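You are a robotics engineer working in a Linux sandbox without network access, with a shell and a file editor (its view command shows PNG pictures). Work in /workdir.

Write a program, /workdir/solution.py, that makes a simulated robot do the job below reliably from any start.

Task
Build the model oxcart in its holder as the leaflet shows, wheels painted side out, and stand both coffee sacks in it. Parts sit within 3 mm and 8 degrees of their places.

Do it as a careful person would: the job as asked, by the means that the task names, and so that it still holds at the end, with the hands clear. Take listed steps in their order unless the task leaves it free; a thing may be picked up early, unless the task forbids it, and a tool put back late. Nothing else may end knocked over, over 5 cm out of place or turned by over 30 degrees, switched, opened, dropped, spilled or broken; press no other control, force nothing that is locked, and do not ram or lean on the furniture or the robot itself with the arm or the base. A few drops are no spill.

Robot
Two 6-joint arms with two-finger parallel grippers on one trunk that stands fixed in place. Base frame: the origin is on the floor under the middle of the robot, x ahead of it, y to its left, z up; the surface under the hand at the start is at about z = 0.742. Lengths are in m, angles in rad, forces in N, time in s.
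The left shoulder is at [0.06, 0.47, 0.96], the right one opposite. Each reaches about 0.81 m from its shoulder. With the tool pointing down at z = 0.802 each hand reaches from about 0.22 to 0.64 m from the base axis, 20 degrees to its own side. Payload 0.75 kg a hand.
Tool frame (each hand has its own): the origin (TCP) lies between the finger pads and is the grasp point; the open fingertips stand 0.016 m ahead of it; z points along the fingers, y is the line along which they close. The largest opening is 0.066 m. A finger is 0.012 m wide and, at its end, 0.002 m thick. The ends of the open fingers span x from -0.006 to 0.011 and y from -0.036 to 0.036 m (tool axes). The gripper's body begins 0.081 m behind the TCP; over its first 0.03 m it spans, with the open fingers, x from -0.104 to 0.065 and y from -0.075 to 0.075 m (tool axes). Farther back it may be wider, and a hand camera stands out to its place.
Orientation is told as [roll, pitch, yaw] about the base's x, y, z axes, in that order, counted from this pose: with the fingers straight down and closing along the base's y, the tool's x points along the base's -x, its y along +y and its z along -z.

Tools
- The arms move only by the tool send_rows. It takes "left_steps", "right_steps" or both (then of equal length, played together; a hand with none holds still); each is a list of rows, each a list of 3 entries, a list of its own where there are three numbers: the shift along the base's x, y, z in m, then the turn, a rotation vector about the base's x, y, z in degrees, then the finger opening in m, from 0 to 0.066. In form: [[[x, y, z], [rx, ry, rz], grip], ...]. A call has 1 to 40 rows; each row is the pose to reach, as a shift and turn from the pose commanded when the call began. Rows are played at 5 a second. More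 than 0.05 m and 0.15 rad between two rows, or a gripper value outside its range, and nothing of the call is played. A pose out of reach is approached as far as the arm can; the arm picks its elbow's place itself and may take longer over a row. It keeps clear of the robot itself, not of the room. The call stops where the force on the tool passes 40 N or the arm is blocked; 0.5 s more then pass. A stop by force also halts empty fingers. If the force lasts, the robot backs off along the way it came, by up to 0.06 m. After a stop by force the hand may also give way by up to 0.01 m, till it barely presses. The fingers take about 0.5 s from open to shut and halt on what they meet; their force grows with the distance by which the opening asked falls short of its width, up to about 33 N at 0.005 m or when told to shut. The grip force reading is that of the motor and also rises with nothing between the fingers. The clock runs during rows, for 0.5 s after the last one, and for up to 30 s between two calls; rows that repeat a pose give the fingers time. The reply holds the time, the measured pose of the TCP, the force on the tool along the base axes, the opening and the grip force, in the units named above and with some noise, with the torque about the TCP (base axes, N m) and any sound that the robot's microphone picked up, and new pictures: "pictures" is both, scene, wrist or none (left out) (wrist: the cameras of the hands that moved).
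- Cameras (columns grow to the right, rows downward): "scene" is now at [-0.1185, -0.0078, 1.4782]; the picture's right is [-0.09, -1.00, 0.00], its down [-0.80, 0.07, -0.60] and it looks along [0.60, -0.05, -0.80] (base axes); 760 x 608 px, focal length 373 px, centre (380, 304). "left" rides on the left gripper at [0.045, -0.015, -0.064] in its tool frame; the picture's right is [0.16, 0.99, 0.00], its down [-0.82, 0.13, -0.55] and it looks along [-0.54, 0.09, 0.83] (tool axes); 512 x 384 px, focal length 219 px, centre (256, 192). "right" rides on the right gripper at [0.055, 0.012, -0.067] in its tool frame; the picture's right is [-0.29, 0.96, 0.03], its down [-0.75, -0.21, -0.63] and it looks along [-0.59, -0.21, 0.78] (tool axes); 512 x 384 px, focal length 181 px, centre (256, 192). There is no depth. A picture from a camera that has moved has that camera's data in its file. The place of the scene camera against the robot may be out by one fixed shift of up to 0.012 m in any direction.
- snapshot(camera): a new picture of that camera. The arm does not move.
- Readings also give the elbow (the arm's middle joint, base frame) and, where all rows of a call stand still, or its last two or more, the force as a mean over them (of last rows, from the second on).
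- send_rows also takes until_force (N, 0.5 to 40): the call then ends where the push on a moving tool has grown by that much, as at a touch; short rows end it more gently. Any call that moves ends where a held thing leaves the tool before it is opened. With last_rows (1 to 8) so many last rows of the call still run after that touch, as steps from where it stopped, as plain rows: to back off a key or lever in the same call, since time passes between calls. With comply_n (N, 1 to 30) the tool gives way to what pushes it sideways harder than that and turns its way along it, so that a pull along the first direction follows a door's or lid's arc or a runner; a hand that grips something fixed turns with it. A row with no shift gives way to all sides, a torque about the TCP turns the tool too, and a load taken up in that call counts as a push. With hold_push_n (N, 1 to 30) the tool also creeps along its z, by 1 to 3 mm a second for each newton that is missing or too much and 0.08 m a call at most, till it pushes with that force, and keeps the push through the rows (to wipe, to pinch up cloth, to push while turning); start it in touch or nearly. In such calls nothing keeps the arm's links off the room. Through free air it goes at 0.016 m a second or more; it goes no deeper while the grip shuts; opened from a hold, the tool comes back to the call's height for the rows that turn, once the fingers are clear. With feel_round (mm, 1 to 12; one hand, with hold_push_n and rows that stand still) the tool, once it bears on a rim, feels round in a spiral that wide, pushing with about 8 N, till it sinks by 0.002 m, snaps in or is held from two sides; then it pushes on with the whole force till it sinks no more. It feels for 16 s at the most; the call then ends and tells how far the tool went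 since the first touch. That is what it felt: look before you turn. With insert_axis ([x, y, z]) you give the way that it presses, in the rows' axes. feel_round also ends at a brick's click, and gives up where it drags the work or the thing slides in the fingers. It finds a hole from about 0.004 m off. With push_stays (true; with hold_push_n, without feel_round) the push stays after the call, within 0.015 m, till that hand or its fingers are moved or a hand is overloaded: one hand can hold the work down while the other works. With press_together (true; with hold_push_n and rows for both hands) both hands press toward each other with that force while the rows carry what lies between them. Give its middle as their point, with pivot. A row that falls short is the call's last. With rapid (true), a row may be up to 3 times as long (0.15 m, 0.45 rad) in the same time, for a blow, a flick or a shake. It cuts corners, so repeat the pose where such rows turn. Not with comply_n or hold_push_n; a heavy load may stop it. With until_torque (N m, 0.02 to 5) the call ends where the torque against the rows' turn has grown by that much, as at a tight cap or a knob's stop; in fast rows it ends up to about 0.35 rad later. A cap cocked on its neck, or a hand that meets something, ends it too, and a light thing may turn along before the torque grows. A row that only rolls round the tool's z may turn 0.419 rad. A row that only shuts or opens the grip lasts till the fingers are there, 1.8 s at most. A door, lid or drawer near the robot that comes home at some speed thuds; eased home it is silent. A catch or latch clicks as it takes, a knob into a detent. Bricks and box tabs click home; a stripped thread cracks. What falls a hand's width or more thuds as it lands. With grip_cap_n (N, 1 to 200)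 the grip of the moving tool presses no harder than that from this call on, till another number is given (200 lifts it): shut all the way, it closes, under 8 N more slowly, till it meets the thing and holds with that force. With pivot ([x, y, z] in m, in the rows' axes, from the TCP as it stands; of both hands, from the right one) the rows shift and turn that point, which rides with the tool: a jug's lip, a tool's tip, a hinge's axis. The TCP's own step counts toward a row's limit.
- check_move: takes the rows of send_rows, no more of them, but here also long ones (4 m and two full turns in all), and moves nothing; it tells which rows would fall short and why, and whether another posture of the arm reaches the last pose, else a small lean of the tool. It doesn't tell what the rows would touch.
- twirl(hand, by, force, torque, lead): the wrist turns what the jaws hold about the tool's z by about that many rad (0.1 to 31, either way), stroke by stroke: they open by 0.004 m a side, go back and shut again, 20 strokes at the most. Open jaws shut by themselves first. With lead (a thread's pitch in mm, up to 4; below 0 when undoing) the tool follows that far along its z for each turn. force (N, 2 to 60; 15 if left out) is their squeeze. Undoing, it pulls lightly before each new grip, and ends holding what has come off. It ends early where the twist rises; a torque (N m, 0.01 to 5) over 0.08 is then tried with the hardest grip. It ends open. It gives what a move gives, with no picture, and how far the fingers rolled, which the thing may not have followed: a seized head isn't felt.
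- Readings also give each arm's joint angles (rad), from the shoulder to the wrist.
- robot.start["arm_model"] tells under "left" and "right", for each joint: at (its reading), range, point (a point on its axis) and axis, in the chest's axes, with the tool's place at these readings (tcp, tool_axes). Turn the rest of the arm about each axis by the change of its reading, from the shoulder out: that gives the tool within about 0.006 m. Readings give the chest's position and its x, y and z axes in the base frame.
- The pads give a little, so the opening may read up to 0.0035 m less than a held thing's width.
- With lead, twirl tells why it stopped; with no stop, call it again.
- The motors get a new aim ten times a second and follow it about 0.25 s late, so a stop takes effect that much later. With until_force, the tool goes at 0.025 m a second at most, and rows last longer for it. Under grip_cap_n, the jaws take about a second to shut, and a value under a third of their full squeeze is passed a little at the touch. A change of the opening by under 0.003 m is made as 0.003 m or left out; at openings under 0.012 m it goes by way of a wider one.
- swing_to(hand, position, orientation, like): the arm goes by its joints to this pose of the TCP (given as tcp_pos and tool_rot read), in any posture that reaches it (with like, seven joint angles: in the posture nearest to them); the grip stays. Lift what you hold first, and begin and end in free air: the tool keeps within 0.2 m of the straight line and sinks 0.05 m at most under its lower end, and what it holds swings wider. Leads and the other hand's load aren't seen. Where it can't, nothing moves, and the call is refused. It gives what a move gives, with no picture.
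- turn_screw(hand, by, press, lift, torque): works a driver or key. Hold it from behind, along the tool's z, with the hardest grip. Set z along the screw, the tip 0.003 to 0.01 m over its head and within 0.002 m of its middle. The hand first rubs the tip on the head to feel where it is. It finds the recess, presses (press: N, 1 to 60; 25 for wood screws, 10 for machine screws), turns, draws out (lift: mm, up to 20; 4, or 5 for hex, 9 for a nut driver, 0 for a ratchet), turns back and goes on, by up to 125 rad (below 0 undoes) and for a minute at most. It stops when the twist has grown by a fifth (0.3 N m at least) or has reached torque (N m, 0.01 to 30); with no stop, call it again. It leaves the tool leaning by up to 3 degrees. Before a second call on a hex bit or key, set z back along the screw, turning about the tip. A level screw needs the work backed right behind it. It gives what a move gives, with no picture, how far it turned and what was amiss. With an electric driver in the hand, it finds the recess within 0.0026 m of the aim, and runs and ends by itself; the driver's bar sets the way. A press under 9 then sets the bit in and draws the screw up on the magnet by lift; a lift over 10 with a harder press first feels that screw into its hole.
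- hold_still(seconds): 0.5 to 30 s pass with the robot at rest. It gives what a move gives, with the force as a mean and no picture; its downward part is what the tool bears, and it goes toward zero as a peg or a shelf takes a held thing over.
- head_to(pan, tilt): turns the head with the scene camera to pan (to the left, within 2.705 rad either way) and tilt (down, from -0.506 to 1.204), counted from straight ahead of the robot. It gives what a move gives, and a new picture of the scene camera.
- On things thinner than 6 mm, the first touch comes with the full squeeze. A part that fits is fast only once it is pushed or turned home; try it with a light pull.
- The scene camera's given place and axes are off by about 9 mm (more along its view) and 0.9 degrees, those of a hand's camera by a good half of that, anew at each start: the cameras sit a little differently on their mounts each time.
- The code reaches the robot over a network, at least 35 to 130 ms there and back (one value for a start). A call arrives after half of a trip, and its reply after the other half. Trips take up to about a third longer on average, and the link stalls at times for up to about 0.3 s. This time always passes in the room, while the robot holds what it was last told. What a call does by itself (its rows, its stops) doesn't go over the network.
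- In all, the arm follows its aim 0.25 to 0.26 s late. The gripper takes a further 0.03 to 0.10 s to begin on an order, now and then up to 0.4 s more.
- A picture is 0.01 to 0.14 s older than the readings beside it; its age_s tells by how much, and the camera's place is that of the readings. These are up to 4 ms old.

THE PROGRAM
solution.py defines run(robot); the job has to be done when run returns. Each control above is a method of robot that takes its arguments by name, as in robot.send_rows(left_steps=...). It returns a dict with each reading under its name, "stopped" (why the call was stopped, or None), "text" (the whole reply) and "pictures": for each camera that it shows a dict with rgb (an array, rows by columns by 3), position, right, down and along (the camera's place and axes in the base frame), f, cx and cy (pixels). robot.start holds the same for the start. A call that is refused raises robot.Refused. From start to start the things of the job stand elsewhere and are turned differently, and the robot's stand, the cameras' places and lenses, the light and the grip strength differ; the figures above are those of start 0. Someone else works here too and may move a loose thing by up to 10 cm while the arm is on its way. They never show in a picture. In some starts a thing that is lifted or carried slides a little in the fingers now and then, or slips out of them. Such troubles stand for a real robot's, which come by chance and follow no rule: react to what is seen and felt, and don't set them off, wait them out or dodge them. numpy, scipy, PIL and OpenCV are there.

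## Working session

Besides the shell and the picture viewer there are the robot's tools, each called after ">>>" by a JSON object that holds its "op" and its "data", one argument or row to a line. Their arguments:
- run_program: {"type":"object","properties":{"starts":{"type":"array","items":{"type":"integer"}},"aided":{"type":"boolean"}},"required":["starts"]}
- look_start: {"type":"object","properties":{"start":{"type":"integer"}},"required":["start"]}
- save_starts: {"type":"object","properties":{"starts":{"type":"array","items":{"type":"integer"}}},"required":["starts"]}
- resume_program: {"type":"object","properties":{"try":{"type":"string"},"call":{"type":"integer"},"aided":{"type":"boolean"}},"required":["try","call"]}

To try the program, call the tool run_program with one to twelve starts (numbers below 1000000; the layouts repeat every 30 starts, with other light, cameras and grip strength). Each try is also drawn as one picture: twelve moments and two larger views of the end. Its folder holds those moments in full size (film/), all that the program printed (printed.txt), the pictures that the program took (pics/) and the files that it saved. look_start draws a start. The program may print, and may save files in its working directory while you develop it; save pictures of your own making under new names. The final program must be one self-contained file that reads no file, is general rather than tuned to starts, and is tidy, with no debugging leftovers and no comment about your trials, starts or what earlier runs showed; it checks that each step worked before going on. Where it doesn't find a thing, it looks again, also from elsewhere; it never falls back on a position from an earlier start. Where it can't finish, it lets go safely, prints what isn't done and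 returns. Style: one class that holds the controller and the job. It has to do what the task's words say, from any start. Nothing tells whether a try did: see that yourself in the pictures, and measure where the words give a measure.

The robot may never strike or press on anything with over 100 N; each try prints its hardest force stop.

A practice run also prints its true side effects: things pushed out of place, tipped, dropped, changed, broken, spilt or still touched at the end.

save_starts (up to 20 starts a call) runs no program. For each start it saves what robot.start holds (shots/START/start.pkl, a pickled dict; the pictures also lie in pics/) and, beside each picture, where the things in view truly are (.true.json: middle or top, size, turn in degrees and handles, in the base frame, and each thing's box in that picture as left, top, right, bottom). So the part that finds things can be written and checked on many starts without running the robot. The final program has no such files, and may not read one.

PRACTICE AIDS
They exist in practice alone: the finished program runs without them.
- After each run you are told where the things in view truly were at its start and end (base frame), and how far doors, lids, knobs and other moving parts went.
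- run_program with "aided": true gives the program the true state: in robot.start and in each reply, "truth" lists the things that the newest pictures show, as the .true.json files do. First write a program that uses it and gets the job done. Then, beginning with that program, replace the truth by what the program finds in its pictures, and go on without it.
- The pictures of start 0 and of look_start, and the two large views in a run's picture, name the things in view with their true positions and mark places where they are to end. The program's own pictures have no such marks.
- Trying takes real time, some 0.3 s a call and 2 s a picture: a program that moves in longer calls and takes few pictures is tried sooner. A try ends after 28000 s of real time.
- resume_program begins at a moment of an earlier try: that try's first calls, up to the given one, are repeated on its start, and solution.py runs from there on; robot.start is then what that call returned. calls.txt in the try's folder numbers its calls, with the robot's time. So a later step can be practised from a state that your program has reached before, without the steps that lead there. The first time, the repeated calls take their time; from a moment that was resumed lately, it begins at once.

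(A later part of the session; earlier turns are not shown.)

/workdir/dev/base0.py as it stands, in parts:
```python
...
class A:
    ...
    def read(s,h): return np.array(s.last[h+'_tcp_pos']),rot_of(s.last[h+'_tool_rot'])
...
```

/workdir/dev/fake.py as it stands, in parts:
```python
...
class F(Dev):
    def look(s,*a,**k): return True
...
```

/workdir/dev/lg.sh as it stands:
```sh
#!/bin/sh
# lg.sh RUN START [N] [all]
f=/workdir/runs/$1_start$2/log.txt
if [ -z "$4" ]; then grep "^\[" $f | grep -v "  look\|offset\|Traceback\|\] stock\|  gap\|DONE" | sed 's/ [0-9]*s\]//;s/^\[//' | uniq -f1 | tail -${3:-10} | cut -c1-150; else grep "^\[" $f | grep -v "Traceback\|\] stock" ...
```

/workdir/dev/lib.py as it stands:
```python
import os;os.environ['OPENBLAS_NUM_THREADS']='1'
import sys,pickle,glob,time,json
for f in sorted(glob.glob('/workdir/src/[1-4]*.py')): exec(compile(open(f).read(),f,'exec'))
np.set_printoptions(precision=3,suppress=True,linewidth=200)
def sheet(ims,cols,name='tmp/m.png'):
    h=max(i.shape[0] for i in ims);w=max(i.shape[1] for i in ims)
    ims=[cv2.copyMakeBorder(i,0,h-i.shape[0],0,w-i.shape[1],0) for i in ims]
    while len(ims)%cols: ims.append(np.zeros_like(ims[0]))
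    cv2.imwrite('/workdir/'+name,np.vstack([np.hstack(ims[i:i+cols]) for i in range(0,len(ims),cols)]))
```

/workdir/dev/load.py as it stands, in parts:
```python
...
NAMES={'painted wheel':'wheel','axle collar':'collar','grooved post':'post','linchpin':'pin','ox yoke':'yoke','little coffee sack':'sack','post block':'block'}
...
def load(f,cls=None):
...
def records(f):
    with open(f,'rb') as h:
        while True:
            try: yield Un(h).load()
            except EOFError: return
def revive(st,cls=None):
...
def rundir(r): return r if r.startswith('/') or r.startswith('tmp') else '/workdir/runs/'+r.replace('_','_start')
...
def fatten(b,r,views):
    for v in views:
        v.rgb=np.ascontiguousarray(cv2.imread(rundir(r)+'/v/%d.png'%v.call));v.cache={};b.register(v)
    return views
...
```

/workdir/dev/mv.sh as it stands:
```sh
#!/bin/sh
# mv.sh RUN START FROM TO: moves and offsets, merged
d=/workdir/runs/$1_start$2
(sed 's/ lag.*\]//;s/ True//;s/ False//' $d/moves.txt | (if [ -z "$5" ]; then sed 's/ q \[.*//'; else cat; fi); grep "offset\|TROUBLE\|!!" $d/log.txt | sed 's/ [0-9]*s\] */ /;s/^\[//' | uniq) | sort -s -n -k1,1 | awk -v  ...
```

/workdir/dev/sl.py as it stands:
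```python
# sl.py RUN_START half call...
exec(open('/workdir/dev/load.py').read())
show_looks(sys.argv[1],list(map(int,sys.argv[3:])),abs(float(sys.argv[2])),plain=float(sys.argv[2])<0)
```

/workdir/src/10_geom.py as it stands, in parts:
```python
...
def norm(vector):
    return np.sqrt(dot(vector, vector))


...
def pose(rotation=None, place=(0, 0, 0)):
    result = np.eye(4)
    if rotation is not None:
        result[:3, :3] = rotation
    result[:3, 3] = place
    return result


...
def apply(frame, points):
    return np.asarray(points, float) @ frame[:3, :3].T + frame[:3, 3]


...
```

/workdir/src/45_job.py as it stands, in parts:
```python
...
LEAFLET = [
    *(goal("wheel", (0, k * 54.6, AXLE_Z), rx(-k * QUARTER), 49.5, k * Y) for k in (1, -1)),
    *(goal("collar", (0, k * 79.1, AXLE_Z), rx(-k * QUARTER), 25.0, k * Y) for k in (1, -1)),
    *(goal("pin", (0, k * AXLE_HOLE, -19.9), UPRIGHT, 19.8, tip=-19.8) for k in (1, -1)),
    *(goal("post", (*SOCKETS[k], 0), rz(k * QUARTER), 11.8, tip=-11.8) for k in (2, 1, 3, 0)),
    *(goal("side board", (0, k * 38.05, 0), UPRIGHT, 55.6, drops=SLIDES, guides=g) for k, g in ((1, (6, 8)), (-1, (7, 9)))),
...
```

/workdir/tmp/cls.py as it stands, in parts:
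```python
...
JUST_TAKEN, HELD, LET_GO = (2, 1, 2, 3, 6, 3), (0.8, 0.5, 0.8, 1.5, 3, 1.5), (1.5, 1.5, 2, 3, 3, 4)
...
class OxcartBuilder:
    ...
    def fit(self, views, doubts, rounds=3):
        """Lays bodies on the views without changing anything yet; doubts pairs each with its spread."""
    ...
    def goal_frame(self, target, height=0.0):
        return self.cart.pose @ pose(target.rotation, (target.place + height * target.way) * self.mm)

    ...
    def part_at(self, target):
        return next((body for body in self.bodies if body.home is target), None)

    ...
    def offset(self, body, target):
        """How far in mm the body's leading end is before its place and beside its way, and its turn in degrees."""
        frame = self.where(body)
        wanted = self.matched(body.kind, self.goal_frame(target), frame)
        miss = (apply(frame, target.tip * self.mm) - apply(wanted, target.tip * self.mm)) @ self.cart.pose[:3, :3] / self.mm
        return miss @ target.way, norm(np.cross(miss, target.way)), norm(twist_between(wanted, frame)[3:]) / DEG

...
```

>>> {"op": "run_program", "data": {
  "starts": [31,32,33,34,67,69,71,77],
  "aided": true
}}

```text
start 31: the program ran to its end; ended at 2257 s after 1013 calls; force stops 0; side effects: none; picture: runs/024_start31/film.png
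truly, at the start (base frame, m): painted wheel middle [0.323, 0.119, 0.744], turned -103.0 degrees; axle collar middle [0.479, 0.205, 0.737], turned -127.0 degrees; painted wheel middle [0.364, -0.226, 0.744], turned -99.0 degrees; axle collar middle [0.575, -0.009, 0.737], turned -146.0 degrees; grooved post middle [0.458, 0.396, 0.782], turned 101.0 degrees; grooved post middle [0.467, 0.351, 0.782], turned 101.0 degrees; grooved post middle [0.476, 0.305, 0.782], turned 5.0 degrees; grooved post middle [0.485, 0.259, 0.782], turned 101.0 degrees; linchpin middle [0.265, 0.431, 0.738], turned 158.0 degrees; linchpin middle [0.322, 0.285, 0.738], turned 135.0 degrees; linchpin middle [0.611, 0.114, 0.738], turned -132.0 degrees; side board middle [0.488, -0.09, 0.767], turned 8.0 degrees; side board middle [0.498, -0.164, 0.767], turned 8.0 degrees; end board middle [0.493, -0.127, 0.767], turned -172.0 degrees; end board middle [0.503, -0.201, 0.767], turned -172.0 degrees; ox yoke middle [0.583, 0.276, 0.743], turned -104.0 degrees
truly, at the end (base frame, m): painted wheel middle [0.456, 0.099, 0.787], turned -175.0 degrees; axle collar middle [0.454, 0.116, 0.787], turned 6.0 degrees; painted wheel middle [0.47, -0.044, 0.787], turned -167.0 degrees; axle collar middle [0.435, -0.052, 0.737], turned -143.0 degrees; grooved post middle [0.458, 0.396, 0.782], turned 101.0 degrees; grooved post middle [0.467, 0.351, 0.782], turned 101.0 degrees; grooved post middle [0.476, 0.305, 0.782], turned 5.0 degrees; grooved post middle [0.485, 0.259, 0.782], turned 101.0 degrees; linchpin middle [0.265, 0.431, 0.738], turned 158.0 degrees; linchpin middle [0.453, 0.122, 0.794], turned 137.0 degrees; linchpin middle [0.611, 0.114, 0.738], turned -132.0 degrees; side board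 middle [0.497, -0.107, 0.767], turned 9.0 degrees; side board middle [0.509, -0.181, 0.767], turned 9.0 degrees; end board middle [0.503, -0.144, 0.767], turned -171.0 degrees; end board middle [0.515, -0.218, 0.767], turned -171.0 degrees; ox yoke middle [0.583, 0.276, 0.743], turned -104.0 degrees
co~ (drag)(drag)(drag)(drag)(drag)co~ wh (drag)wh co co pi*** FAILED pi*** FAILED pi*** FAILED Not done: pin, pin, post, post, post, post, side board, side board, end board, end board, yoke, pin, sack, sack
too many troubles
calls 1013 clock 2257 real 2293 wait 1599 cpu 369

start 32: the program ran to its end; ended at 1969 s after 889 calls; force stops 0; side effects: none; picture: runs/024_start32/film.png
truly, at the start (base frame, m): painted wheel middle [0.367, 0.311, 0.752], turned 91.0 degrees; axle collar middle [0.359, 0.169, 0.744], turned -78.0 degrees; painted wheel middle [0.335, -0.013, 0.752], turned 77.0 degrees; axle collar middle [0.335, -0.214, 0.744], turned -130.0 degrees; grooved post middle [0.595, 0.384, 0.793], turned 69.0 degrees; grooved post middle [0.577, 0.336, 0.793], turned 69.0 degrees; grooved post middle [0.558, 0.289, 0.793], turned 69.0 degrees; grooved post middle [0.54, 0.241, 0.793], turned -27.0 degrees; linchpin middle [0.714, 0.275, 0.746], turned 98.0 degrees; linchpin middle [0.29, 0.121, 0.746], turned 136.0 degrees; linchpin middle [0.613, 0.131, 0.746], turned -30.0 degrees; side board middle [0.505, -0.115, 0.777], turned -173.0 degrees; side board middle [0.515, -0.196, 0.777], turned -173.0 degrees; end board middle [0.51, -0.155, 0.777], turned -173.0 degrees; end board middle [0.52, -0.236, 0.777], turned -173.0 degrees; ox yoke middle [0.42, 0.477, 0.751], turned -89.0 degrees
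truly, at the end (base frame, m): painted wheel middle [0.513, 0.154, 0.8], turned -4.0 degrees; painted wheel middle [0.504, 0.019, 0.8], turned 176.0 degrees; axle collar middle [0.503, 0.001, 0.8], turned -4.0 degrees; grooved post middle [0.45, 0.129, 0.854], turned -95.0 degrees; grooved post middle [0.444, 0.051, 0.854], turned -4.0 degrees; grooved post middle [0.572, 0.121, 0.854], turned 176.0 degrees; grooved post middle [0.567, 0.043, 0.854], turned 87.0 degrees; linchpin middle [0.502, -0.01, 0.803], turned -94.0 degrees; side board middle [0.512, 0.125, 0.856], turned -3.0 degrees; side board middle [0.506, 0.047, 0.856], turned 177.0 degrees; end board middle [0.447, 0.09, 0.856], turned -94.0 degrees; end board middle [0.57, 0.083, 0.856], turned -94.0 degrees; ox yoke middle [0.323, 0.098, 0.817], turned -94.0 degrees; little coffee sack middle [0.292, -0.147, 0.776], turned 120.0 degrees; little coffee sack middle [0.337, -0.268, 0.776], turned -9.0 degrees; post block middle [0.539, 0.324, 0.753], turned -111.0 degrees
pi~ (drag)(drag)pi~*** FAILED pi~*** FAILED wh wh co co pi pi*** FAILED pi po po po po si si en en yo Not done: pin, sack, sack
too many troubles
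calls 889 clock 1969 real 2472 wait 1476 cpu 606

start 33: the program ran to its end; ended at 1964 s after 946 calls; force stops 0; side effects: none; picture: runs/024_start33/film.png
truly, at the start (base frame, m): painted wheel middle [0.334, 0.049, 0.754], turned 8.0 degrees; axle collar middle [0.497, 0.118, 0.746], turned 115.0 degrees; painted wheel middle [0.433, -0.301, 0.754], turned -174.0 degrees; axle collar middle [0.412, -0.492, 0.746], turned -44.0 degrees; grooved post middle [0.605, 0.317, 0.796], turned 98.0 degrees; grooved post middle [0.612, 0.265, 0.796], turned 98.0 degrees; grooved post middle [0.62, 0.213, 0.796], turned -83.0 degrees; grooved post middle [0.628, 0.161, 0.796], turned 94.0 degrees; linchpin middle [0.463, 0.199, 0.747], turned -23.0 degrees; linchpin middle [0.481, 0.044, 0.747], turned -67.0 degrees; linchpin middle [0.395, -0.163, 0.747], turned -34.0 degrees; side board middle [0.553, -0.211, 0.779], turned -163.0 degrees; side board middle [0.577, -0.291, 0.779], turned -163.0 degrees; end board middle [0.565, -0.251, 0.779], turned -163.0 degrees; end board middle [0.589, -0.332, 0.779], turned -163.0 degrees; ox yoke middle [0.324, 0.228, 0.752], turned -102.0 degrees
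truly, at the end (base frame, m): painted wheel middle [0.493, 0.014, 0.802], turned 6.0 degrees; axle collar middle [0.49, 0.032, 0.802], turned 7.0 degrees; painted wheel middle [0.51, -0.124, 0.802], turned -173.0 degrees; grooved post middle [0.434, -0.023, 0.858], turned -80.0 degrees; grooved post middle [0.569, -0.087, 0.858], turned 96.0 degrees; grooved post middle [0.559, -0.007, 0.858], turned -172.0 degrees; grooved post middle [0.444, -0.102, 0.858], turned 5.0 degrees; linchpin middle [0.489, 0.044, 0.806], turned 25.0 degrees; side board middle [0.496, -0.015, 0.86], turned -173.0 degrees; side board middle [0.506, -0.095, 0.86], turned -173.0 degrees; end board middle [0.439, -0.062, 0.86], turned -83.0 degrees; end board middle [0.565, -0.048, 0.86], turned -83.0 degrees; ox yoke middle [0.311, -0.078, 0.82], turned 97.0 degrees; little coffee sack middle [0.474, -0.058, 0.868], turned 151.0 degrees; little coffee sack middle [0.529, -0.05, 0.868], turned 162.0 degrees
co~ pi~ pi~ wh wh co co pi pi po po po po si si en en yo pi sa sa The oxcart is built.
calls 946 clock 1964 real 2183 wait 1509 cpu 320

start 34: the program ran to its end; ended at 2353 s after 1065 calls; force stops 0; side effects: none; picture: runs/024_start34/film.png
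truly, at the start (base frame, m): painted wheel middle [0.3, 0.124, 0.747], turned -79.0 degrees; axle collar middle [0.384, -0.147, 0.74], turned -104.0 degrees; painted wheel middle [0.402, -0.27, 0.747], turned -81.0 degrees; axle collar middle [0.425, -0.398, 0.74], turned -173.0 degrees; grooved post middle [0.522, 0.31, 0.787], turned 55.0 degrees; grooved post middle [0.494, 0.27, 0.787], turned 55.0 degrees; grooved post middle [0.466, 0.23, 0.787], turned 55.0 degrees; grooved post middle [0.438, 0.19, 0.787], turned -120.0 degrees; linchpin middle [0.525, 0.111, 0.741], turned 151.0 degrees; linchpin middle [0.328, 0.349, 0.741], turned -48.0 degrees; linchpin middle [0.39, 0.041, 0.741], turned -31.0 degrees; side board middle [0.504, -0.198, 0.771], turned 28.0 degrees; side board middle [0.541, -0.267, 0.771], turned 28.0 degrees; end board middle [0.522, -0.233, 0.771], turned -152.0 degrees; end board middle [0.559, -0.302, 0.771], turned -152.0 degrees; ox yoke middle [0.278, 0.21, 0.746], turned -158.0 degrees
truly, at the end (base frame, m): painted wheel middle [0.475, 0.007, 0.793], turned -173.0 degrees; axle collar middle [0.473, 0.024, 0.793], turned -173.0 degrees; painted wheel middle [0.49, -0.123, 0.793], turned 7.0 degrees; axle collar middle [0.492, -0.139, 0.793], turned -173.0 degrees; grooved post middle [0.42, -0.028, 0.845], turned -80.0 degrees; grooved post middle [0.537, -0.014, 0.845], turned -170.0 degrees; grooved post middle [0.545, -0.088, 0.845], turned 97.0 degrees; grooved post middle [0.429, -0.101, 0.845], turned 5.0 degrees; linchpin middle [0.472, 0.035, 0.796], turned 8.0 degrees; linchpin middle [0.494, -0.149, 0.796], turned -175.0 degrees; linchpin middle [0.306, -0.079, 0.811], turned 34.0 degrees; side board middle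 [0.479, -0.02, 0.846], turned 6.0 degrees; side board middle [0.487, -0.095, 0.846], turned 6.0 degrees; end board middle [0.425, -0.064, 0.846], turned -83.0 degrees; end board middle [0.542, -0.05, 0.846], turned -84.0 degrees; ox yoke middle [0.306, -0.079, 0.809], turned -83.0 degrees
co~ pi~ wh (drag)wh co* co pi pi po po po po si si en en yo pi sa sa The oxcart is built.
calls 1065 clock 2353 real 2495 wait 1748 cpu 380

start 67: the program ran to its end; ended at 2245 s after 1103 calls; force stops 0; side effects: none; picture: runs/024_start67/film.png
truly, at the start (base frame, m): painted wheel middle [0.297, 0.39, 0.748], turned 160.0 degrees; axle collar middle [0.493, -0.022, 0.74], turned 172.0 degrees; painted wheel middle [0.335, -0.185, 0.748], turned 68.0 degrees; axle collar middle [0.463, 0.126, 0.74], turned 57.0 degrees; grooved post middle [0.553, 0.414, 0.788], turned -110.0 degrees; grooved post middle [0.532, 0.369, 0.788], turned 66.0 degrees; grooved post middle [0.512, 0.323, 0.788], turned 66.0 degrees; grooved post middle [0.491, 0.277, 0.788], turned 66.0 degrees; linchpin middle [0.589, 0.213, 0.741], turned 2.0 degrees; linchpin middle [0.52, 0.209, 0.741], turned 92.0 degrees; linchpin middle [0.626, 0.377, 0.741], turned 18.0 degrees; side board middle [0.54, -0.146, 0.772], turned -140.0 degrees; side board middle [0.592, -0.207, 0.772], turned -140.0 degrees; end board middle [0.566, -0.177, 0.772], turned -140.0 degrees; end board middle [0.618, -0.238, 0.772], turned -140.0 degrees; ox yoke middle [0.36, 0.184, 0.747], turned -98.0 degrees
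truly, at the end (base frame, m): painted wheel middle [0.511, 0.134, 0.794], turned 5.0 degrees; axle collar middle [0.524, -0.015, 0.794], turned -175.0 degrees; painted wheel middle [0.522, 0.002, 0.794], turned -175.0 degrees; axle collar middle [0.509, 0.151, 0.794], turned 5.0 degrees; grooved post middle [0.573, 0.111, 0.847], turned -176.0 degrees; grooved post middle [0.453, 0.1, 0.847], turned -83.0 degrees; grooved post middle [0.58, 0.036, 0.847], turned 96.0 degrees; grooved post middle [0.46, 0.024, 0.847], turned 3.0 degrees; linchpin middle [0.335, 0.051, 0.813], turned 16.0 degrees; linchpin middle [0.525, -0.026, 0.797], turned 131.0 degrees; linchpin middle [0.508, 0.162, 0.797], turned 52.0 degrees; side board middle [0.514, 0.106, 0.849], turned 5.0 degrees; side board middle [0.521, 0.03, 0.849], turned -174.0 degrees; end board middle [0.576, 0.073, 0.849], turned -85.0 degrees; end board middle [0.457, 0.063, 0.849], turned -85.0 degrees; ox yoke middle [0.336, 0.051, 0.811], turned -85.0 degrees
co~ co~ pi~ wh wh co co pi pi po po po po si si en en yo pi sa sa The oxcart is built.
calls 1103 clock 2245 real 2462 wait 1678 cpu 414

start 69: the program ran to its end; ended at 2096 s after 1024 calls; force stops 0; side effects: none; picture: runs/024_start69/film.png
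truly, at the start (base frame, m): painted wheel middle [0.345, 0.182, 0.744], turned -170.0 degrees; axle collar middle [0.314, 0.054, 0.737], turned 134.0 degrees; painted wheel middle [0.388, -0.255, 0.744], turned 42.0 degrees; axle collar middle [0.655, -0.138, 0.737], turned 112.0 degrees; grooved post middle [0.558, 0.329, 0.786], turned 135.0 degrees; grooved post middle [0.594, 0.292, 0.786], turned 135.0 degrees; grooved post middle [0.631, 0.256, 0.786], turned 135.0 degrees; grooved post middle [0.667, 0.219, 0.786], turned 135.0 degrees; linchpin middle [0.464, 0.191, 0.738], turned -145.0 degrees; linchpin middle [0.402, 0.027, 0.738], turned 37.0 degrees; linchpin middle [0.475, 0.035, 0.738], turned 169.0 degrees; side board middle [0.521, -0.276, 0.77], turned 19.0 degrees; side board middle [0.548, -0.354, 0.77], turned -161.0 degrees; end board middle [0.535, -0.315, 0.77], turned -161.0 degrees; end board middle [0.562, -0.393, 0.77], turned -161.0 degrees; ox yoke middle [0.383, 0.351, 0.743], turned 41.0 degrees
truly, at the end (base frame, m): painted wheel middle [0.544, 0.012, 0.792], turned -175.0 degrees; axle collar middle [0.559, -0.141, 0.792], turned 6.0 degrees; painted wheel middle [0.558, -0.124, 0.792], turned -174.0 degrees; axle collar middle [0.542, 0.029, 0.792], turned -174.0 degrees; grooved post middle [0.485, -0.023, 0.847], turned -85.0 degrees; grooved post middle [0.493, -0.102, 0.847], turned 6.0 degrees; grooved post middle [0.609, -0.011, 0.847], turned -174.0 degrees; grooved post middle [0.616, -0.089, 0.847], turned 95.0 degrees; linchpin middle [0.541, 0.041, 0.796], turned 25.0 degrees; linchpin middle [0.561, -0.153, 0.796], turned 166.0 degrees; linchpin middle [0.399, 0.289, 0.738], turned -2.0 degrees; side board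 middle [0.555, -0.095, 0.849], turned -174.0 degrees; side board middle [0.548, -0.017, 0.849], turned -174.0 degrees; end board middle [0.638, -0.011, 0.739], turned 10.0 degrees; end board middle [0.563, -0.395, 0.77], turned -161.0 degrees; ox yoke middle [0.383, 0.351, 0.743], turned 41.0 degrees
co~ pi~ wh wh co* co pi pi po* po po po si si en*** FAILED en*** FAILED Not done: end board, end board, yoke, pin, sack, sack
too many troubles
calls 1024 clock 2096 real 2214 wait 1568 cpu 348

start 71: the program ran to its end; ended at 1925 s after 1013 calls; force stops 2, the hardest at 45 N; side effects: none; picture: runs/024_start71/film.png
truly, at the start (base frame, m): painted wheel middle [0.383, 0.102, 0.75], turned 41.0 degrees; axle collar middle [0.509, -0.08, 0.743], turned -94.0 degrees; painted wheel middle [0.437, -0.19, 0.75], turned -159.0 degrees; axle collar middle [0.534, -0.214, 0.743], turned -70.0 degrees; grooved post middle [0.553, 0.355, 0.79], turned 104.0 degrees; grooved post middle [0.564, 0.308, 0.79], turned 13.0 degrees; grooved post middle [0.576, 0.261, 0.79], turned -164.0 degrees; grooved post middle [0.588, 0.214, 0.79], turned 104.0 degrees; linchpin middle [0.481, -0.025, 0.752], turned 125.0 degrees; linchpin middle [0.462, 0.459, 0.744], turned -142.0 degrees; side board middle [0.626, -0.188, 0.774], turned -1.0 degrees; side board middle [0.625, -0.266, 0.774], turned -1.0 degrees; end board middle [0.626, -0.227, 0.774], turned 179.0 degrees; end board middle [0.624, -0.305, 0.774], turned 179.0 degrees; ox yoke middle [0.368, 0.301, 0.749], turned -57.0 degrees; little coffee sack middle [0.466, -0.307, 0.773], turned 177.0 degrees
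truly, at the end (base frame, m): painted wheel middle [0.573, 0.085, 0.795], turned -174.0 degrees; axle collar middle [0.571, 0.101, 0.795], turned 6.0 degrees; painted wheel middle [0.587, -0.043, 0.795], turned -174.0 degrees; axle collar middle [0.589, -0.06, 0.795], turned 6.0 degrees; grooved post middle [0.633, 0.064, 0.847], turned -174.0 degrees; grooved post middle [0.518, 0.051, 0.847], turned -83.0 degrees; grooved post middle [0.641, -0.009, 0.847], turned 96.0 degrees; grooved post middle [0.526, -0.022, 0.847], turned 6.0 degrees; linchpin middle [0.59, -0.07, 0.799], turned 111.0 degrees; linchpin middle [0.57, 0.112, 0.799], turned 22.0 degrees; side board middle [0.576, 0.057, 0.849], turned -174.0 degrees; side board middle [0.584, -0.016, 0.849], turned 7.0 degrees; end board middle [0.523, 0.014, 0.849], turned -84.0 degrees; end board middle [0.637, 0.028, 0.849], turned -84.0 degrees; ox yoke middle [0.405, 0.002, 0.811], turned -80.0 degrees; little coffee sack middle [0.607, 0.023, 0.855], turned 167.0 degrees
pi~ wh wh co co*** FAILED co pi pi po po po po si si en en yo pi sa sa The oxcart is built.
calls 1013 clock 1925 real 2058 wait 1482 cpu 276

start 77: the program ran to its end; ended at 1981 s after 999 calls; force stops 0; side effects: none; picture: runs/024_start77/film.png
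truly, at the start (base frame, m): painted wheel middle [0.431, 0.103, 0.754], turned -83.0 degrees; axle collar middle [0.457, -0.181, 0.747], turned 160.0 degrees; painted wheel middle [0.347, -0.143, 0.754], turned -47.0 degrees; axle collar middle [0.354, 0.12, 0.747], turned -19.0 degrees; grooved post middle [0.6, 0.282, 0.793], turned -62.0 degrees; grooved post middle [0.62, 0.238, 0.793], turned 115.0 degrees; grooved post middle [0.64, 0.194, 0.793], turned 115.0 degrees; grooved post middle [0.66, 0.15, 0.793], turned 115.0 degrees; linchpin middle [0.411, 0.423, 0.748], turned -122.0 degrees; linchpin middle [0.309, 0.252, 0.748], turned 30.0 degrees; linchpin middle [0.351, 0.067, 0.748], turned 120.0 degrees; side board middle [0.572, -0.183, 0.778], turned -1.0 degrees; side board middle [0.57, -0.261, 0.778], turned -1.0 degrees; end board middle [0.571, -0.222, 0.778], turned 179.0 degrees; end board middle [0.57, -0.299, 0.778], turned 179.0 degrees; ox yoke middle [0.325, 0.399, 0.753], turned -121.0 degrees
truly, at the end (base frame, m): painted wheel middle [0.547, 0.048, 0.799], turned 3.0 degrees; axle collar middle [0.554, -0.097, 0.799], turned 0.0 degrees; painted wheel middle [0.553, -0.08, 0.799], turned -177.0 degrees; axle collar middle [0.547, 0.064, 0.799], turned -177.0 degrees; grooved post middle [0.491, 0.018, 0.85], turned -85.0 degrees; grooved post middle [0.61, -0.05, 0.85], turned 93.0 degrees; grooved post middle [0.494, -0.055, 0.85], turned 4.0 degrees; grooved post middle [0.607, 0.023, 0.85], turned -177.0 degrees; linchpin middle [0.375, -0.024, 0.817], turned 17.0 degrees; linchpin middle [0.546, 0.075, 0.802], turned 36.0 degrees; linchpin middle [0.555, -0.108, 0.802], turned 136.0 degrees; side board middle [0.553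, -0.053, 0.852], turned 3.0 degrees; side board middle [0.549, 0.021, 0.852], turned 3.0 degrees; end board middle [0.493, -0.019, 0.852], turned -88.0 degrees; end board middle [0.608, -0.013, 0.852], turned -87.0 degrees; ox yoke middle [0.375, -0.024, 0.815], turned -88.0 degrees
wh** wh co co pi pi po* po po po si si en en yo pi sa sa The oxcart is built.
calls 999 clock 1980 real 2112 wait 1528 cpu 276
```

```bash
cd /workdir && cat > dev/tr.sh <<'E'
#!/bin/sh
# tr.sh RUN START...: troubles with the plan before
r=$1;shift
for s in "$@"; do echo "== $s"; /workdir/dev/lg.sh $r $s 999 | grep -B1 "TROUBLE\|DRAG\|SEEK\|AWAY\|!!" | grep -v "^--" | sed 's/ \[([01].*//;s/, / /g' | cut -c1-110; done
E
chmod +x dev/tr.sh; dev/tr.sh 024 31 32 34 69 71 77
```

```text
== 31
121 SEEK pin True ([262.9 435.0 737.1] [0.4 0.9 0.0])
131 PLAN 2 collar aside lL-4>pL33>fL-57 [474.5 205.5 764.3]
137 DRAG collar dR31 [571.2 -8.7 732.5] [23.5 -8.6 0.0]
165 SEEK collar True ([586.6 -11.6 733.3] [-0.0 -0.0 1.0])
165 DRAG collar dR-36!4 [586.6 -11.6 733.3] [12.5 -21.7 0.0]
192 SEEK collar True ([596.6 -31.5 733.0] [-0.0 -0.0 1.0])
192 DRAG collar dR-33 [596.6 -31.5 733.0] [-23.5 8.6 0.0]
219 SEEK collar True ([572.2 -24.5 732.9] [-0.0 -0.0 1.0])
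219 DRAG collar dR25!5 [572.2 -24.5 732.9] [12.5 -21.7 0.0]
245 SEEK collar True ([581.5 -40.6 733.2] [-0.0 -0.0 1.0])
245 DRAG collar dR25 [581.5 -40.6 733.2] [7.8 -44.3 0.0]
274 SEEK collar True ([585.8 -79.8 732.9] [-0.0 0.0 1.0])
329 PLAN 1 wheel  pR22>fR-69 [360.2 -224.6 733.1]
329 DRAG rack dR23 [492.2 -144.0 733.7] [14.0 -24.2 0.0]
357 SEEK rack True ([503.1 -161.7 733.9] [-0.0 0.0 1.0])
495 PLAN 4 pin  fL-68 [329.5 296.0 773.7]
502 TROUBLE the pin doesn't show in the hand
505 PLAN 4 pin  fL-68 [450.7 122.2 827.7]
512 TROUBLE the pin doesn't show in the hand
516 PLAN 4 pin  fL-68 [449.7 122.2 827.0]
523 TROUBLE the pin doesn't show in the hand
527 PLAN 4 pin  fL-70 [448.0 121.7 826.7]
537 TROUBLE the pin doesn't show in the hand
541 PLAN 4 pin  fL-62 [449.2 121.2 825.3]
579 TROUBLE the pin isn't in its place
594 SEEK pin True ([431.0 163.3 738.7] [0.2 -1.0 -0.0])
622 PLAN 4 pin  fL-64 [324.1 233.6 770.2]
746 TROUBLE the pin doesn't go in
750 PLAN 4 pin  fL-65 [451.4 121.7 825.5]
793 TROUBLE the pin isn't in its place
807 PLAN 4 pin  fL-1 [448.6 123.1 819.1]
845 TROUBLE the pin isn't in its place
857 PLAN 4 pin  fL-4 [449.0 122.7 819.3]
896 TROUBLE the pin isn't in its place
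896 FAILED pin
910 SEEK pin True ([450.2 123.0 796.9] [0.1 0.1 1.0])
922 PLAN 4 pin  fL6 [448.6 121.5 823.6]
960 TROUBLE the pin isn't in its place
973 PLAN 4 pin  fL-2 [449.3 121.9 827.7]
1011 TROUBLE the pin isn't in its place
== 32
78 PLAN 4 pin aside lL-33>pL22>fL-68 [299.3 123.8 780.4]
85 DRAG pin dL-34 [613.4 129.5 743.7] [-19.2 -16.1 0.0]
111 SEEK pin True ([607.0 125.5 743.4] [-0.0 -1.0 -0.0])
111 DRAG pin dL-41 [607.0 125.5 743.4] [-12.5 -21.7 0.0]
138 SEEK pin True ([595.3 120.0 743.7] [0.3 -1.0 -0.0])
138 TROUBLE no way to reach the pin
138 FAILED pin
138 TROUBLE no way to reach the pin
329 PLAN 4 pin  fL-68 [479.6 434.9 777.3]
365 TROUBLE no way to reach the pin
365 FAILED pin
379 SEEK pin True ([594.6 119.0 743.8] [0.3 -1.0 -0.0])
866 PLAN 14 yoke  fL1 [424.1 479.0 773.5]
887 TROUBLE no way to reach the pin
== 34
142 PLAN 1 wheel  pR11>fR-79 [403.2 -270.8 734.7]
142 DRAG rack dR15 [532.5 -250.8 735.5] [19.8 -19.8 0.0]
160 SEEK rack True ([575.7 -333.2 735.4] [0.0 -0.0 1.0])
194 PLAN 2 collar  pL33>fL-57 [275.5 51.1 734.9]
198 TROUBLE the collar isn't where it was
213 SEEK collar True ([224.3 16.2 734.6] [0.0 -0.0 1.0])
== 69
207 PLAN 2 collar  fL-63 [374.5 78.3 765.3]
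255 TROUBLE the collar isn't in its place
496 PLAN 6 post  hL-45>hR-93>fR-66 [373.3 131.0 828.7]
505 TROUBLE the post doesn't show in the hand
909 PLAN 12 end board  fR72d42 [313.9 124.6 852.4]
921 !! send_rows stopped in row 9 (right hand): the held thing left the tool; the commanded pose is now the me
923 TROUBLE stopped in row 9 (right hand): the held thing left the tool; the commanded pose is now the measure
996 SEEK end board True ([647.6 -41.7 734.8] [-0.1 1.0 -0.0])
996 TROUBLE no way to reach the end board
996 FAILED end board
1009 SEEK end board True ([646.7 -41.2 739.0] [-0.2 1.0 -0.0])
1009 TROUBLE no way to reach the end board
1009 FAILED end board
1023 SEEK end board True ([646.4 -40.8 740.2] [-0.2 1.0 -0.0])
1023 TROUBLE no way to reach the end board
== 71
247 PLAN 3 collar  pR44>fR-48 [537.6 -208.5 736.8]
268 !! send_rows stopped in row 1 (right hand): the force on the tool passed its limit at 44 N (the readings a
270 TROUBLE stopped in row 1 (right hand): the force on the tool passed its limit at 44 N (the readings are fr
290 PLAN 3 collar  pR44>fR-48 [450.9 -149.0 737.1]
311 !! send_rows stopped in row 1 (right hand): the force on the tool passed its limit at 45 N (the readings a
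313 TROUBLE stopped in row 1 (right hand): the force on the tool passed its limit at 45 N (the readings are fr
314 PLAN 3 collar  pR43>fR-48 [453.4 -146.9 736.7]
318 TROUBLE the collar isn't where it was
318 FAILED collar
334 SEEK collar True ([434.5 -133.3 737.4] [-0.0 -0.0 1.0])
== 77
78 PLAN 0 wheel  fL-58 [428.2 110.7 770.2]
79 !! send_rows stopped in row 5 (left hand): the held thing left the tool; the commanded pose is now the meas
81 TROUBLE stopped in row 5 (left hand): the held thing left the tool; the commanded pose is now the measured 
96 SEEK wheel True ([430.6 108.2 740.2] [-0.0 -0.0 1.0])
96 PLAN 0 wheel  pL33>fL-58 [430.6 108.2 740.2]
100 TROUBLE the wheel isn't where it was
114 SEEK wheel True ([493.0 104.6 740.0] [-0.0 -0.0 1.0])
403 PLAN 6 post  fL-50 [655.6 161.9 794.4]
415 TROUBLE out of reach
```

```bash
cd /workdir && dev/lg.sh 024 31 395 503 | grep -v "  offset" | cut -c1-150 | tail -42; python dev/sl.py 024_31 30 495 502 512 793
```

```text
431 offset [0.4 0.9 0.8]
431 look coll 0.82/0.51 rC41:0.8 rC248:0.9 lC86:0.8 lC224:0.7 d [0.0 -0.6 -0.2 -0.5 -0.9 -0.2] w [0.0 -0.6 -0.2]
431 offset [-0.3 0.5 6.1]
446 look coll 0.85/0.48 rC39:0.8 rC256:0.9 lC63:0.9 lC185:0.8 lC70:0.9 lC200:0.8 d [0.4 -0.4 -1.0 0.1 -0.1 0.4] w [0.4 -0.4 -1.0]
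446 offset [0.0 0.6 3.7]
446 DONE collar
446 PLAN 3 collar  pR44>fR-48 [327.9 -147.9 735.9]
449 look coll 0.96/0.60 rC96:1.0 rC37:0.3 d [1.0 -1.7 -1.3 -0.2 -0.1 0.3] w [1.0 -1.7 -1.3]
451 look coll 0.94/0.59 rC95:1.0 rC30:0.6 rC109:0.9 rC0:0.0 d [-0.9 -1.1 -1.0 -0.1 -0.1 1.2] w [-0.9 -1.1 -1.0]
455 look coll 0.95/0.59 rC95:1.0 rC26:0.8 rC109:0.9 rC0:0.0 rC121:0.9 rC0:0.0 d [0.4 -0.2 -1.0 -0.0 -0.1 1.0] w [0.4 -0.2 -1.0]
457 gap 18.6 of 20.21
459 look coll 0.93/0.52 rC90:0.9 rC0:0.0 d [0.0 -0.0 -0.1 0.2 -0.6 0.2] w [-0.0 0.1 0.1]
459 PLAN 3 collar  fR-44 [328.2 -152.7 766.0]
465 look coll 0.83/0.59 lC60:1.0 lC227:0.9 lC58:1.0 lC243:0.9 rC49:0.5 rC181:0.6 d [-0.8 -0.3 1.0 -0.8 -0.0 -0.2] w [1.4 1.3 0.4]
468 look coll 0.80/0.48 lC61:0.9 lC250:0.9 rC58:0.7 rC208:0.7 d [-0.4 0.3 0.5 -0.7 -1.6 -0.9] w [0.1 -0.1 0.0]
469 offset [21.0 0.7 0.4]
471 look coll 0.91/0.63 lC41:0.8 lC248:0.9 rC83:1.0 rC204:0.7 d [-0.2 -0.3 -0.0 1.9 0.4 2.0] w [0.2 -0.5 -0.4]
471 offset [21.6 1.1 3.0]
471 offset [21.6 1.1 3.0]
472 offset [15.3 0.8 0.4]
473 offset [8.3 0.6 0.3]
474 offset [1.0 0.6 0.1]
475 offset [0.4 0.8 0.2]
475 offset [0.4 0.8 0.2]
477 look coll 0.83/0.58 lC15:1.0 lC240:0.9 rC60:0.8 rC220:0.6 d [2.0 0.0 -1.2 7.9 11.6 -8.8] w [-0.0 -2.4 -0.8]
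477 offset [3.0 1.2 11.9]
481 offset [3.0 1.2 11.9]
481 offset [3.0 1.2 11.9]
481 look coll 0.84/0.53 lC43:0.8 lC245:0.9 rC76:0.9 rC219:0.6 d [0.4 0.9 -0.1 0.5 -0.3 0.1] w [0.4 0.9 -0.1]
481 offset [0.3 1.0 4.1]
481 DONE collar
481 PLAN 4 pin  pL22>fL-68 [328.4 296.3 737.4]
485 look pin 0.50/0.32 lP82:0.5 lC0:0.0 d [0.7 0.1 -0.3 -0.1 0.1 -3.6] w [0.7 0.1 -0.3]
487 look pin 0.50/0.31 lP81:0.5 lC0:0.0 lP88:0.5 lC0:0.0 d [-0.4 0.0 0.4 -0.3 0.2 -1.5] w [-0.4 0.0 0.4]
490 look pin 0.49/0.30 lP81:0.5 lC0:0.0 lP88:0.5 lC0:0.0 lP89:0.5 lC0:0.0 d [-0.8 0.5 1.4 -0.2 0.2 1.5] w [-0.8 0.5 1.4]
493 gap 9.7 of 10.57
495 look pin 0.37/0.26 lP61:0.4 lC0:0.0 d [0.0 0.0 0.0 0.0 0.0 0.0] w [0.0 0.0 0.0]
495 PLAN 4 pin  fL-68 [329.5 296.0 773.7]
502 look pin 0.41/0.26 rP39:0.6 rC282:0.9 rP47:0.4 rC240:0.9 lP61:0.3 lC146:0.7 d [0.0 0.0 0.0 0.0 0.0 0.0] w [0.0 0.0 0.0]
502 offset [37.2 1.3 0.4]
502 TROUBLE the pin doesn't show in the hand
503 gap 9.7 of 10.57
```

View /workdir/tmp/m.png

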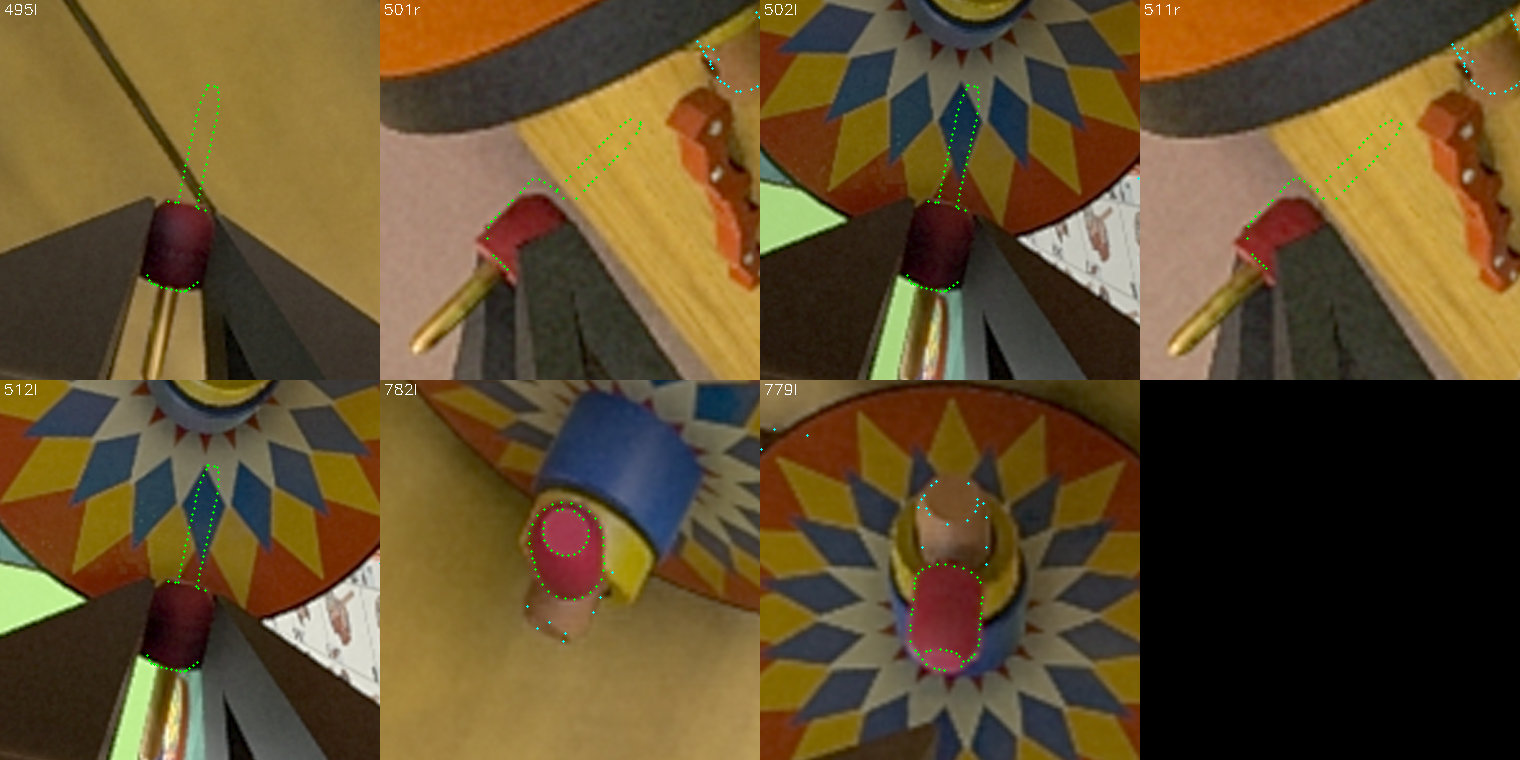

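```bash
cd /workdir && dev/lg.sh 024 31 760 845 | uniq | cut -c1-150 | grep -v "gap" | tail -48; dev/lg.sh 024 31 60 137 | grep "SEEK\|PLAN"|cut -c1-150; grep stock runs/024_start31/log.txt | cut -c1-400
```

```text
761 look pin 0.57/0.32 lP63:0.5 lC147:0.7 rP55:0.6 rC237:0.9 d [-0.1 0.1 -0.1 0.5 -0.8 -0.6] w [0.4 -0.0 0.1]
762 offset [16.7 2.7 0.4]
764 look pin 0.64/0.37 lP54:0.7 lC154:0.5 rP41:0.5 rC238:0.8 d [0.6 -0.3 -0.5 0.2 4.5 -0.2] w [-0.6 0.7 -0.1]
764 offset [16.6 1.5 4.2]
765 offset [11.4 2.3 0.5]
766 offset [7.1 2.8 0.6]
767 offset [3.5 3.0 0.5]
768 offset [3.2 2.8 0.5]
769 offset [0.2 2.1 0.6]
771 look pin 0.40/0.22 lP34:0.4 lC179:0.6 rP23:0.4 rC220:0.7 d [0.0 0.0 0.0 0.0 0.0 0.0] w [0.0 0.0 0.0]
771 offset [0.2 2.1 0.6]
776 offset [0.7 1.8 0.4]
776 look pin 0.62/0.37 rP48:0.5 rC230:0.9 lP61:0.7 lC201:0.7 d [0.2 -0.4 -0.4 0.5 0.1 0.4] w [0.2 -0.4 -0.4]
776 offset [3.6 2.4 1.5]
793 look pin 0.87/0.61 lP43:0.9 lC316:0.9 lP51:0.9 lC199:0.7 lP50:0.8 lC208:0.7 d [-0.2 -0.8 -0.8 0.2 0.3 0.7] w [-0.2 -0.8 -0.8]
793 offset [4.0 1.0 5.4]
793 TROUBLE the pin isn't in its place
793 PLAN 4 pin  pL5>fL0 [450.2 122.8 796.8]
798 look pin 0.81/0.50 lP53:0.8 lC269:0.7 d [0.2 -0.4 1.1 -0.0 -0.4 2.7] w [0.2 -0.4 1.1]
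800 look pin 0.83/0.49 lP53:0.8 lC268:0.7 lP53:0.9 lC242:0.7 d [-0.1 -0.3 0.5 -0.1 -0.2 1.2] w [-0.1 -0.3 0.5]
803 look pin 0.82/0.46 lP53:0.8 lC268:0.7 lP53:0.9 lC244:0.7 lP55:0.8 lC208:0.8 d [-0.3 0.3 -0.8 -0.4 0.1 -3.2] w [-0.3 0.3 -0.8]
807 look pin 0.72/0.37 lP41:0.7 lC261:0.4 d [-0.3 0.1 -0.1 -0.9 -3.2 0.0] w [0.3 2.8 0.3]
807 PLAN 4 pin  fL-1 [448.6 123.1 819.1]
813 look pin 0.59/0.36 rP28:0.4 rC182:0.6 rP32:0.7 rC286:0.8 lP44:0.7 lC262:0.8 d [-0.5 0.1 1.1 0.5 0.7 0.1] w [-0.2 -1.1 -1.4]
816 look pin 0.74/0.45 lP46:0.8 lC235:0.8 rP33:0.7 rC291:0.8 d [0.1 0.1 -0.1 -0.5 0.4 -0.0] w [0.1 0.1 0.1]
817 offset [15.2 0.9 0.2]
819 look pin 0.65/0.38 lP37:0.7 lC215:0.8 rP28:0.6 rC291:0.8 d [0.2 0.0 -0.3 -0.4 0.3 0.0] w [-0.3 -0.4 0.1]
819 offset [15.3 1.2 0.6]
820 offset [8.7 1.0 0.3]
821 offset [3.5 1.3 0.2]
822 offset [1.4 1.2 0.4]
824 look pin 0.73/0.36 lP29:0.7 lC181:0.7 rP19:0.8 rC288:0.4 d [0.3 -0.2 0.2 1.2 2.3 0.0] w [0.2 -1.0 0.4]
824 offset [1.8 3.2 3.1]
828 offset [1.8 3.2 3.1]
828 look pin 0.85/0.61 rP39:0.8 rC291:0.8 lP53:0.9 lC243:0.7 d [-0.1 0.5 0.0 -0.4 0.2 -0.7] w [-0.1 0.5 0.0]
828 offset [4.4 1.1 4.4]
845 look pin 0.87/0.62 lP52:0.9 lC209:0.7 lP50:0.9 lC207:0.7 lP57:0.9 lC160:0.6 d [0.6 -0.2 -1.0 -0.2 -0.2 -6.9] w [0.6 -0.2 -1.0]
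845 offset [4.0 0.7 4.4]
845 TROUBLE the pin isn't in its place
845 PLAN 4 pin  pL4>fL0 [449.8 123.0 796.9]
121 SEEK pin True ([262.9 435.0 737.1] [0.4 0.9 0.0]) [(0.4 179) (0.88 190) (0.82 279) (0.32 305) (0.48 302)]
121 PLAN 2 collar aside pL0>lL0>pL33>fL-57 [475.1 205.3 732.9]
131 PLAN 2 collar aside lL-4>pL33>fL-57 [474.5 205.5 764.3]
[67 137s] stock [927.0, 458.1, 34.9, 811.6, 97.0, 9.2, -1.4, 7.9, -3.1, 16.3, -1.1, 5.9, 4.5, 4.6, 5.3, -11.8, 5.6, 5.2, -4.3, -5.5, 7.7, 7.9, -12.0, -1.5, 1.2, -0.8, 7.5, 20.0, -3.6, -8.4, -0.5, -1.8, 25.6, 22.1, 65.3] ['pin']
```

```bash
cd /workdir && cat > dev/moved.py <<'E'
# moved.py RUN FROM TO kinds...: when true things moved
exec(open('/workdir/dev/load.py').read())
r=sys.argv[1];seen={};V={}
for n,st,body,views,*_ in records(rundir(r)+'/looks.pkl'):
    for v in views: V[v.call]=v
for c in sorted(V):
    for t in V[c].truth or []:
        k=NAMES.get(t['name'],t['name']);p=np.array(t['centre'])*1e3;old=seen.setdefault(k,[])
        if not any(norm(p-q)<1.5 and abs(t['tilt']-a)<3 for q,a in old):
            old.append((p,t['tilt']))
            if int(sys.argv[2])<=c<=int(sys.argv[3]) and any(w in k for w in sys.argv[4:]): print(c,k,p.round(),t['tilt'])
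E
python dev/moved.py 024_31 470 1013 wheel collar cart bed holder; dev/mv.sh 024 31 541 565 | cut -c1-100
```

```text
470 collar [470. -62. 788.] 88
471 wheel [468. -27. 787.] 90
476 collar [469. -43. 789.] 89
480 collar [469. -43. 787.] 90
557 collar [454. 112. 786.] 91
633 wheel [455.  95. 785.] 93
633 collar [454. 111. 784.] 93
633 wheel [467. -28. 792.] 87
638 wheel [454.  98. 784.] 95
638 collar [453. 114. 782.] 96
638 wheel [468. -28. 796.] 84
641 wheel [454.  98. 786.] 92
641 collar [453. 114. 785.] 92
641 wheel [468. -28. 790.] 88
644 collar [452. 115. 787.] 90
770 collar [454. 115. 783.] 94
770 wheel [468. -28. 794.] 85
775 wheel [455. 100. 787.] 90
775 collar [454. 117. 787.] 91
807 wheel [455. 100. 806.] 79
807 collar [453. 115. 809.] 79
807 wheel [467. -30. 782.] 100
810 wheel [455.  99. 809.] 78
810 collar [453. 114. 813.] 78
810 wheel [468. -31. 782.] 103
812 wheel [468. -34. 787.] 90
823 wheel [455.  99. 785.] 93
823 wheel [468. -35. 793.] 87
857 collar [453. 115. 811.] 80
857 wheel [469. -36. 783.] 99
860 collar [454. 115. 787.] 90
860 wheel [469. -41. 787.] 90
874 wheel [469. -41. 795.] 86
906 collar [471. -59. 787.] 92
922 wheel [469. -41. 783.] 98
925 wheel [455.  98. 807.] 79
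925 wheel [470. -42. 782.] 101
927 wheel [469. -44. 787.] 90
927 collar [435. -52. 737.] 180
933 wheel [469. -44. 790.] 88
940 wheel [469. -44. 793.] 87
988 wheel [470. -44. 795.] 86
542 r - go [-79.2 -633.0 242.9] err [-0.6 -0.1 2.4]
543 l pin go [6.1 0.2 3.0] err [1.5 1.4 0.1]
544 r - go [56.7 617.4 -226.5] err [-1.2 0.4 0.8]
546 r - go [1.2 16.9 -41.6] err [-0.7 1.1 0.5]
549 l pin 0.012 go [-2.0 -3.3 -11.3] err [0.3 -0.5 -0.2]
552 l pin 0.003 go [0.1 1.5 -11.1] err [0.6 0.3 0.1]
552 offset [13.8 0.8 0.2]
554 offset [14.2 0.9 0.2]
555 l pin 0.004 go [-0.5 0.7 -7.2] err [0.5 -0.6 0.7]
555 offset [7.2 0.9 0.4]
556 l pin 0.004 go [-0.5 0.6 -8.0] err [-1.0 0.3 0.7]
556 offset [-0.7 1.3 0.2]
558 offset [-0.5 1.7 3.1]
560 l - 0.008 go [0.0 0.0 40.0] err [0.5 0.3 -2.3]
562 offset [-0.5 1.7 3.1]
562 offset [-1.4 0.6 1.7]
563 r - go [-55.5 -635.5 264.3] err [1.1 -0.5 2.5]
564 l - go [8.7 25.8 13.8] err [0.4 -0.4 -0.8]
```

```bash
cd /workdir && cat > tmp/a.py <<'E'
exec(open('/workdir/dev/load.py').read())
out=[]
for r in sys.argv[1:]:
    cnt=0
    for n,st,body,views,doubt,guides in records(rundir(r)+'/looks.pkl'):
        if not body.holder or body.kind!='pin' or len(views)!=2: continue
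        b=revive(st);k=int(np.argmin([b.offset(body,LEAFLET[j])[1] for j in (4,5)]));o=b.offset(body,LEAFLET[4+k])
        if o[1]>5 or not 9<o[0]<30: continue
        cnt+=1
        if cnt>14: break
        fatten(b,r,views);b.look(body,views,doubt,guides);w=b.part_at(LEAFLET[k])
        x=b.fit(views,[(w,LET_GO)])[0]
        T=[t['tilt']-90 for t in views[-1].truth+views[0].truth if 'wheel' in t['name'] and norm(t['centre']-w.pose[:3,3])<.04]
        out.append((r[-2:],n,round(19.8-o[0]),round((b.goal_frame(LEAFLET[k])[2,3]-apply(x.frame,40*b.mm*Z)[2])/b.mm,1),round(x.score,1),T[0] if T else None))
print('hover',sorted(x[3] for x in out if x[2]<0))
print('in',' '.join('%s:%d %d/%s/%s/%s;'%x for x in sorted([x for x in out if x[2]>=0],key=lambda x:x[3])))
E
(python tmp/a.py 022_30 022_35 022_39 024_31 024_32 024_33 024_34 > tmp/o1 2>&1 & python tmp/a.py 022_41 022_47 022_37 024_67 024_69 024_71 024_77 > tmp/o2 2>&1; wait); cat tmp/o1 tmp/o2
```

```text
hover [-3.0, -1.9, -0.2, 0.1, 0.8, 0.8, 1.0, 1.0, 1.1, 1.2, 1.3, 1.3, 1.3, 1.4, 1.5, 1.5, 1.7, 1.8, 2.0, 2.2]
in 31:819 5/-0.5/0.6/0; 31:869 5/-0.4/0.7/0; 33:315 5/-0.2/0.8/0; 31:934 3/0.6/0.7/2; 35:398 5/0.8/0.9/0; 33:366 6/1.0/0.9/0; 34:345 6/1.0/0.9/0; 39:448 6/1.1/0.9/0; 32:422 5/1.3/0.9/0; 34:395 4/1.3/1.0/0; 30:327 3/1.4/0.9/0; 30:379 6/1.4/1.0/0; 32:342 6/1.4/1.0/0; 31:554 6/1.5/0.9/0; 39:396 6/2.0/0.9/0; 35:366 5/4.3/0.9/2; 31:764 3/4.7/0.9/3; 31:634 4/4.9/0.9/3;
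hover [0.6, 1.0, 1.1, 1.1, 1.1, 1.1, 1.1, 1.2, 1.3, 1.3, 1.3, 1.5, 1.5, 1.6, 1.6, 1.6, 1.7, 1.7, 1.8, 1.8, 1.9, 2.0, 2.0, 2.2, 2.2]
in 69:450 5/0.8/0.9/0; 41:543 7/1.0/0.9/0; 67:503 5/1.1/0.9/0; 37:952 2/1.3/0.8/0; 77:384 4/1.3/0.9/0; 71:404 7/1.4/0.9/0; 67:440 4/1.5/1.0/0; 41:508 6/1.6/0.9/0; 77:333 6/1.6/0.9/0; 47:517 6/1.7/0.9/0; 69:395 6/1.7/0.9/0; 71:437 5/1.8/0.9/0; 47:457 7/2.0/0.9/0; 37:959 2/3.2/0.8/2; 47:450 4/5.4/0.9/3;
```

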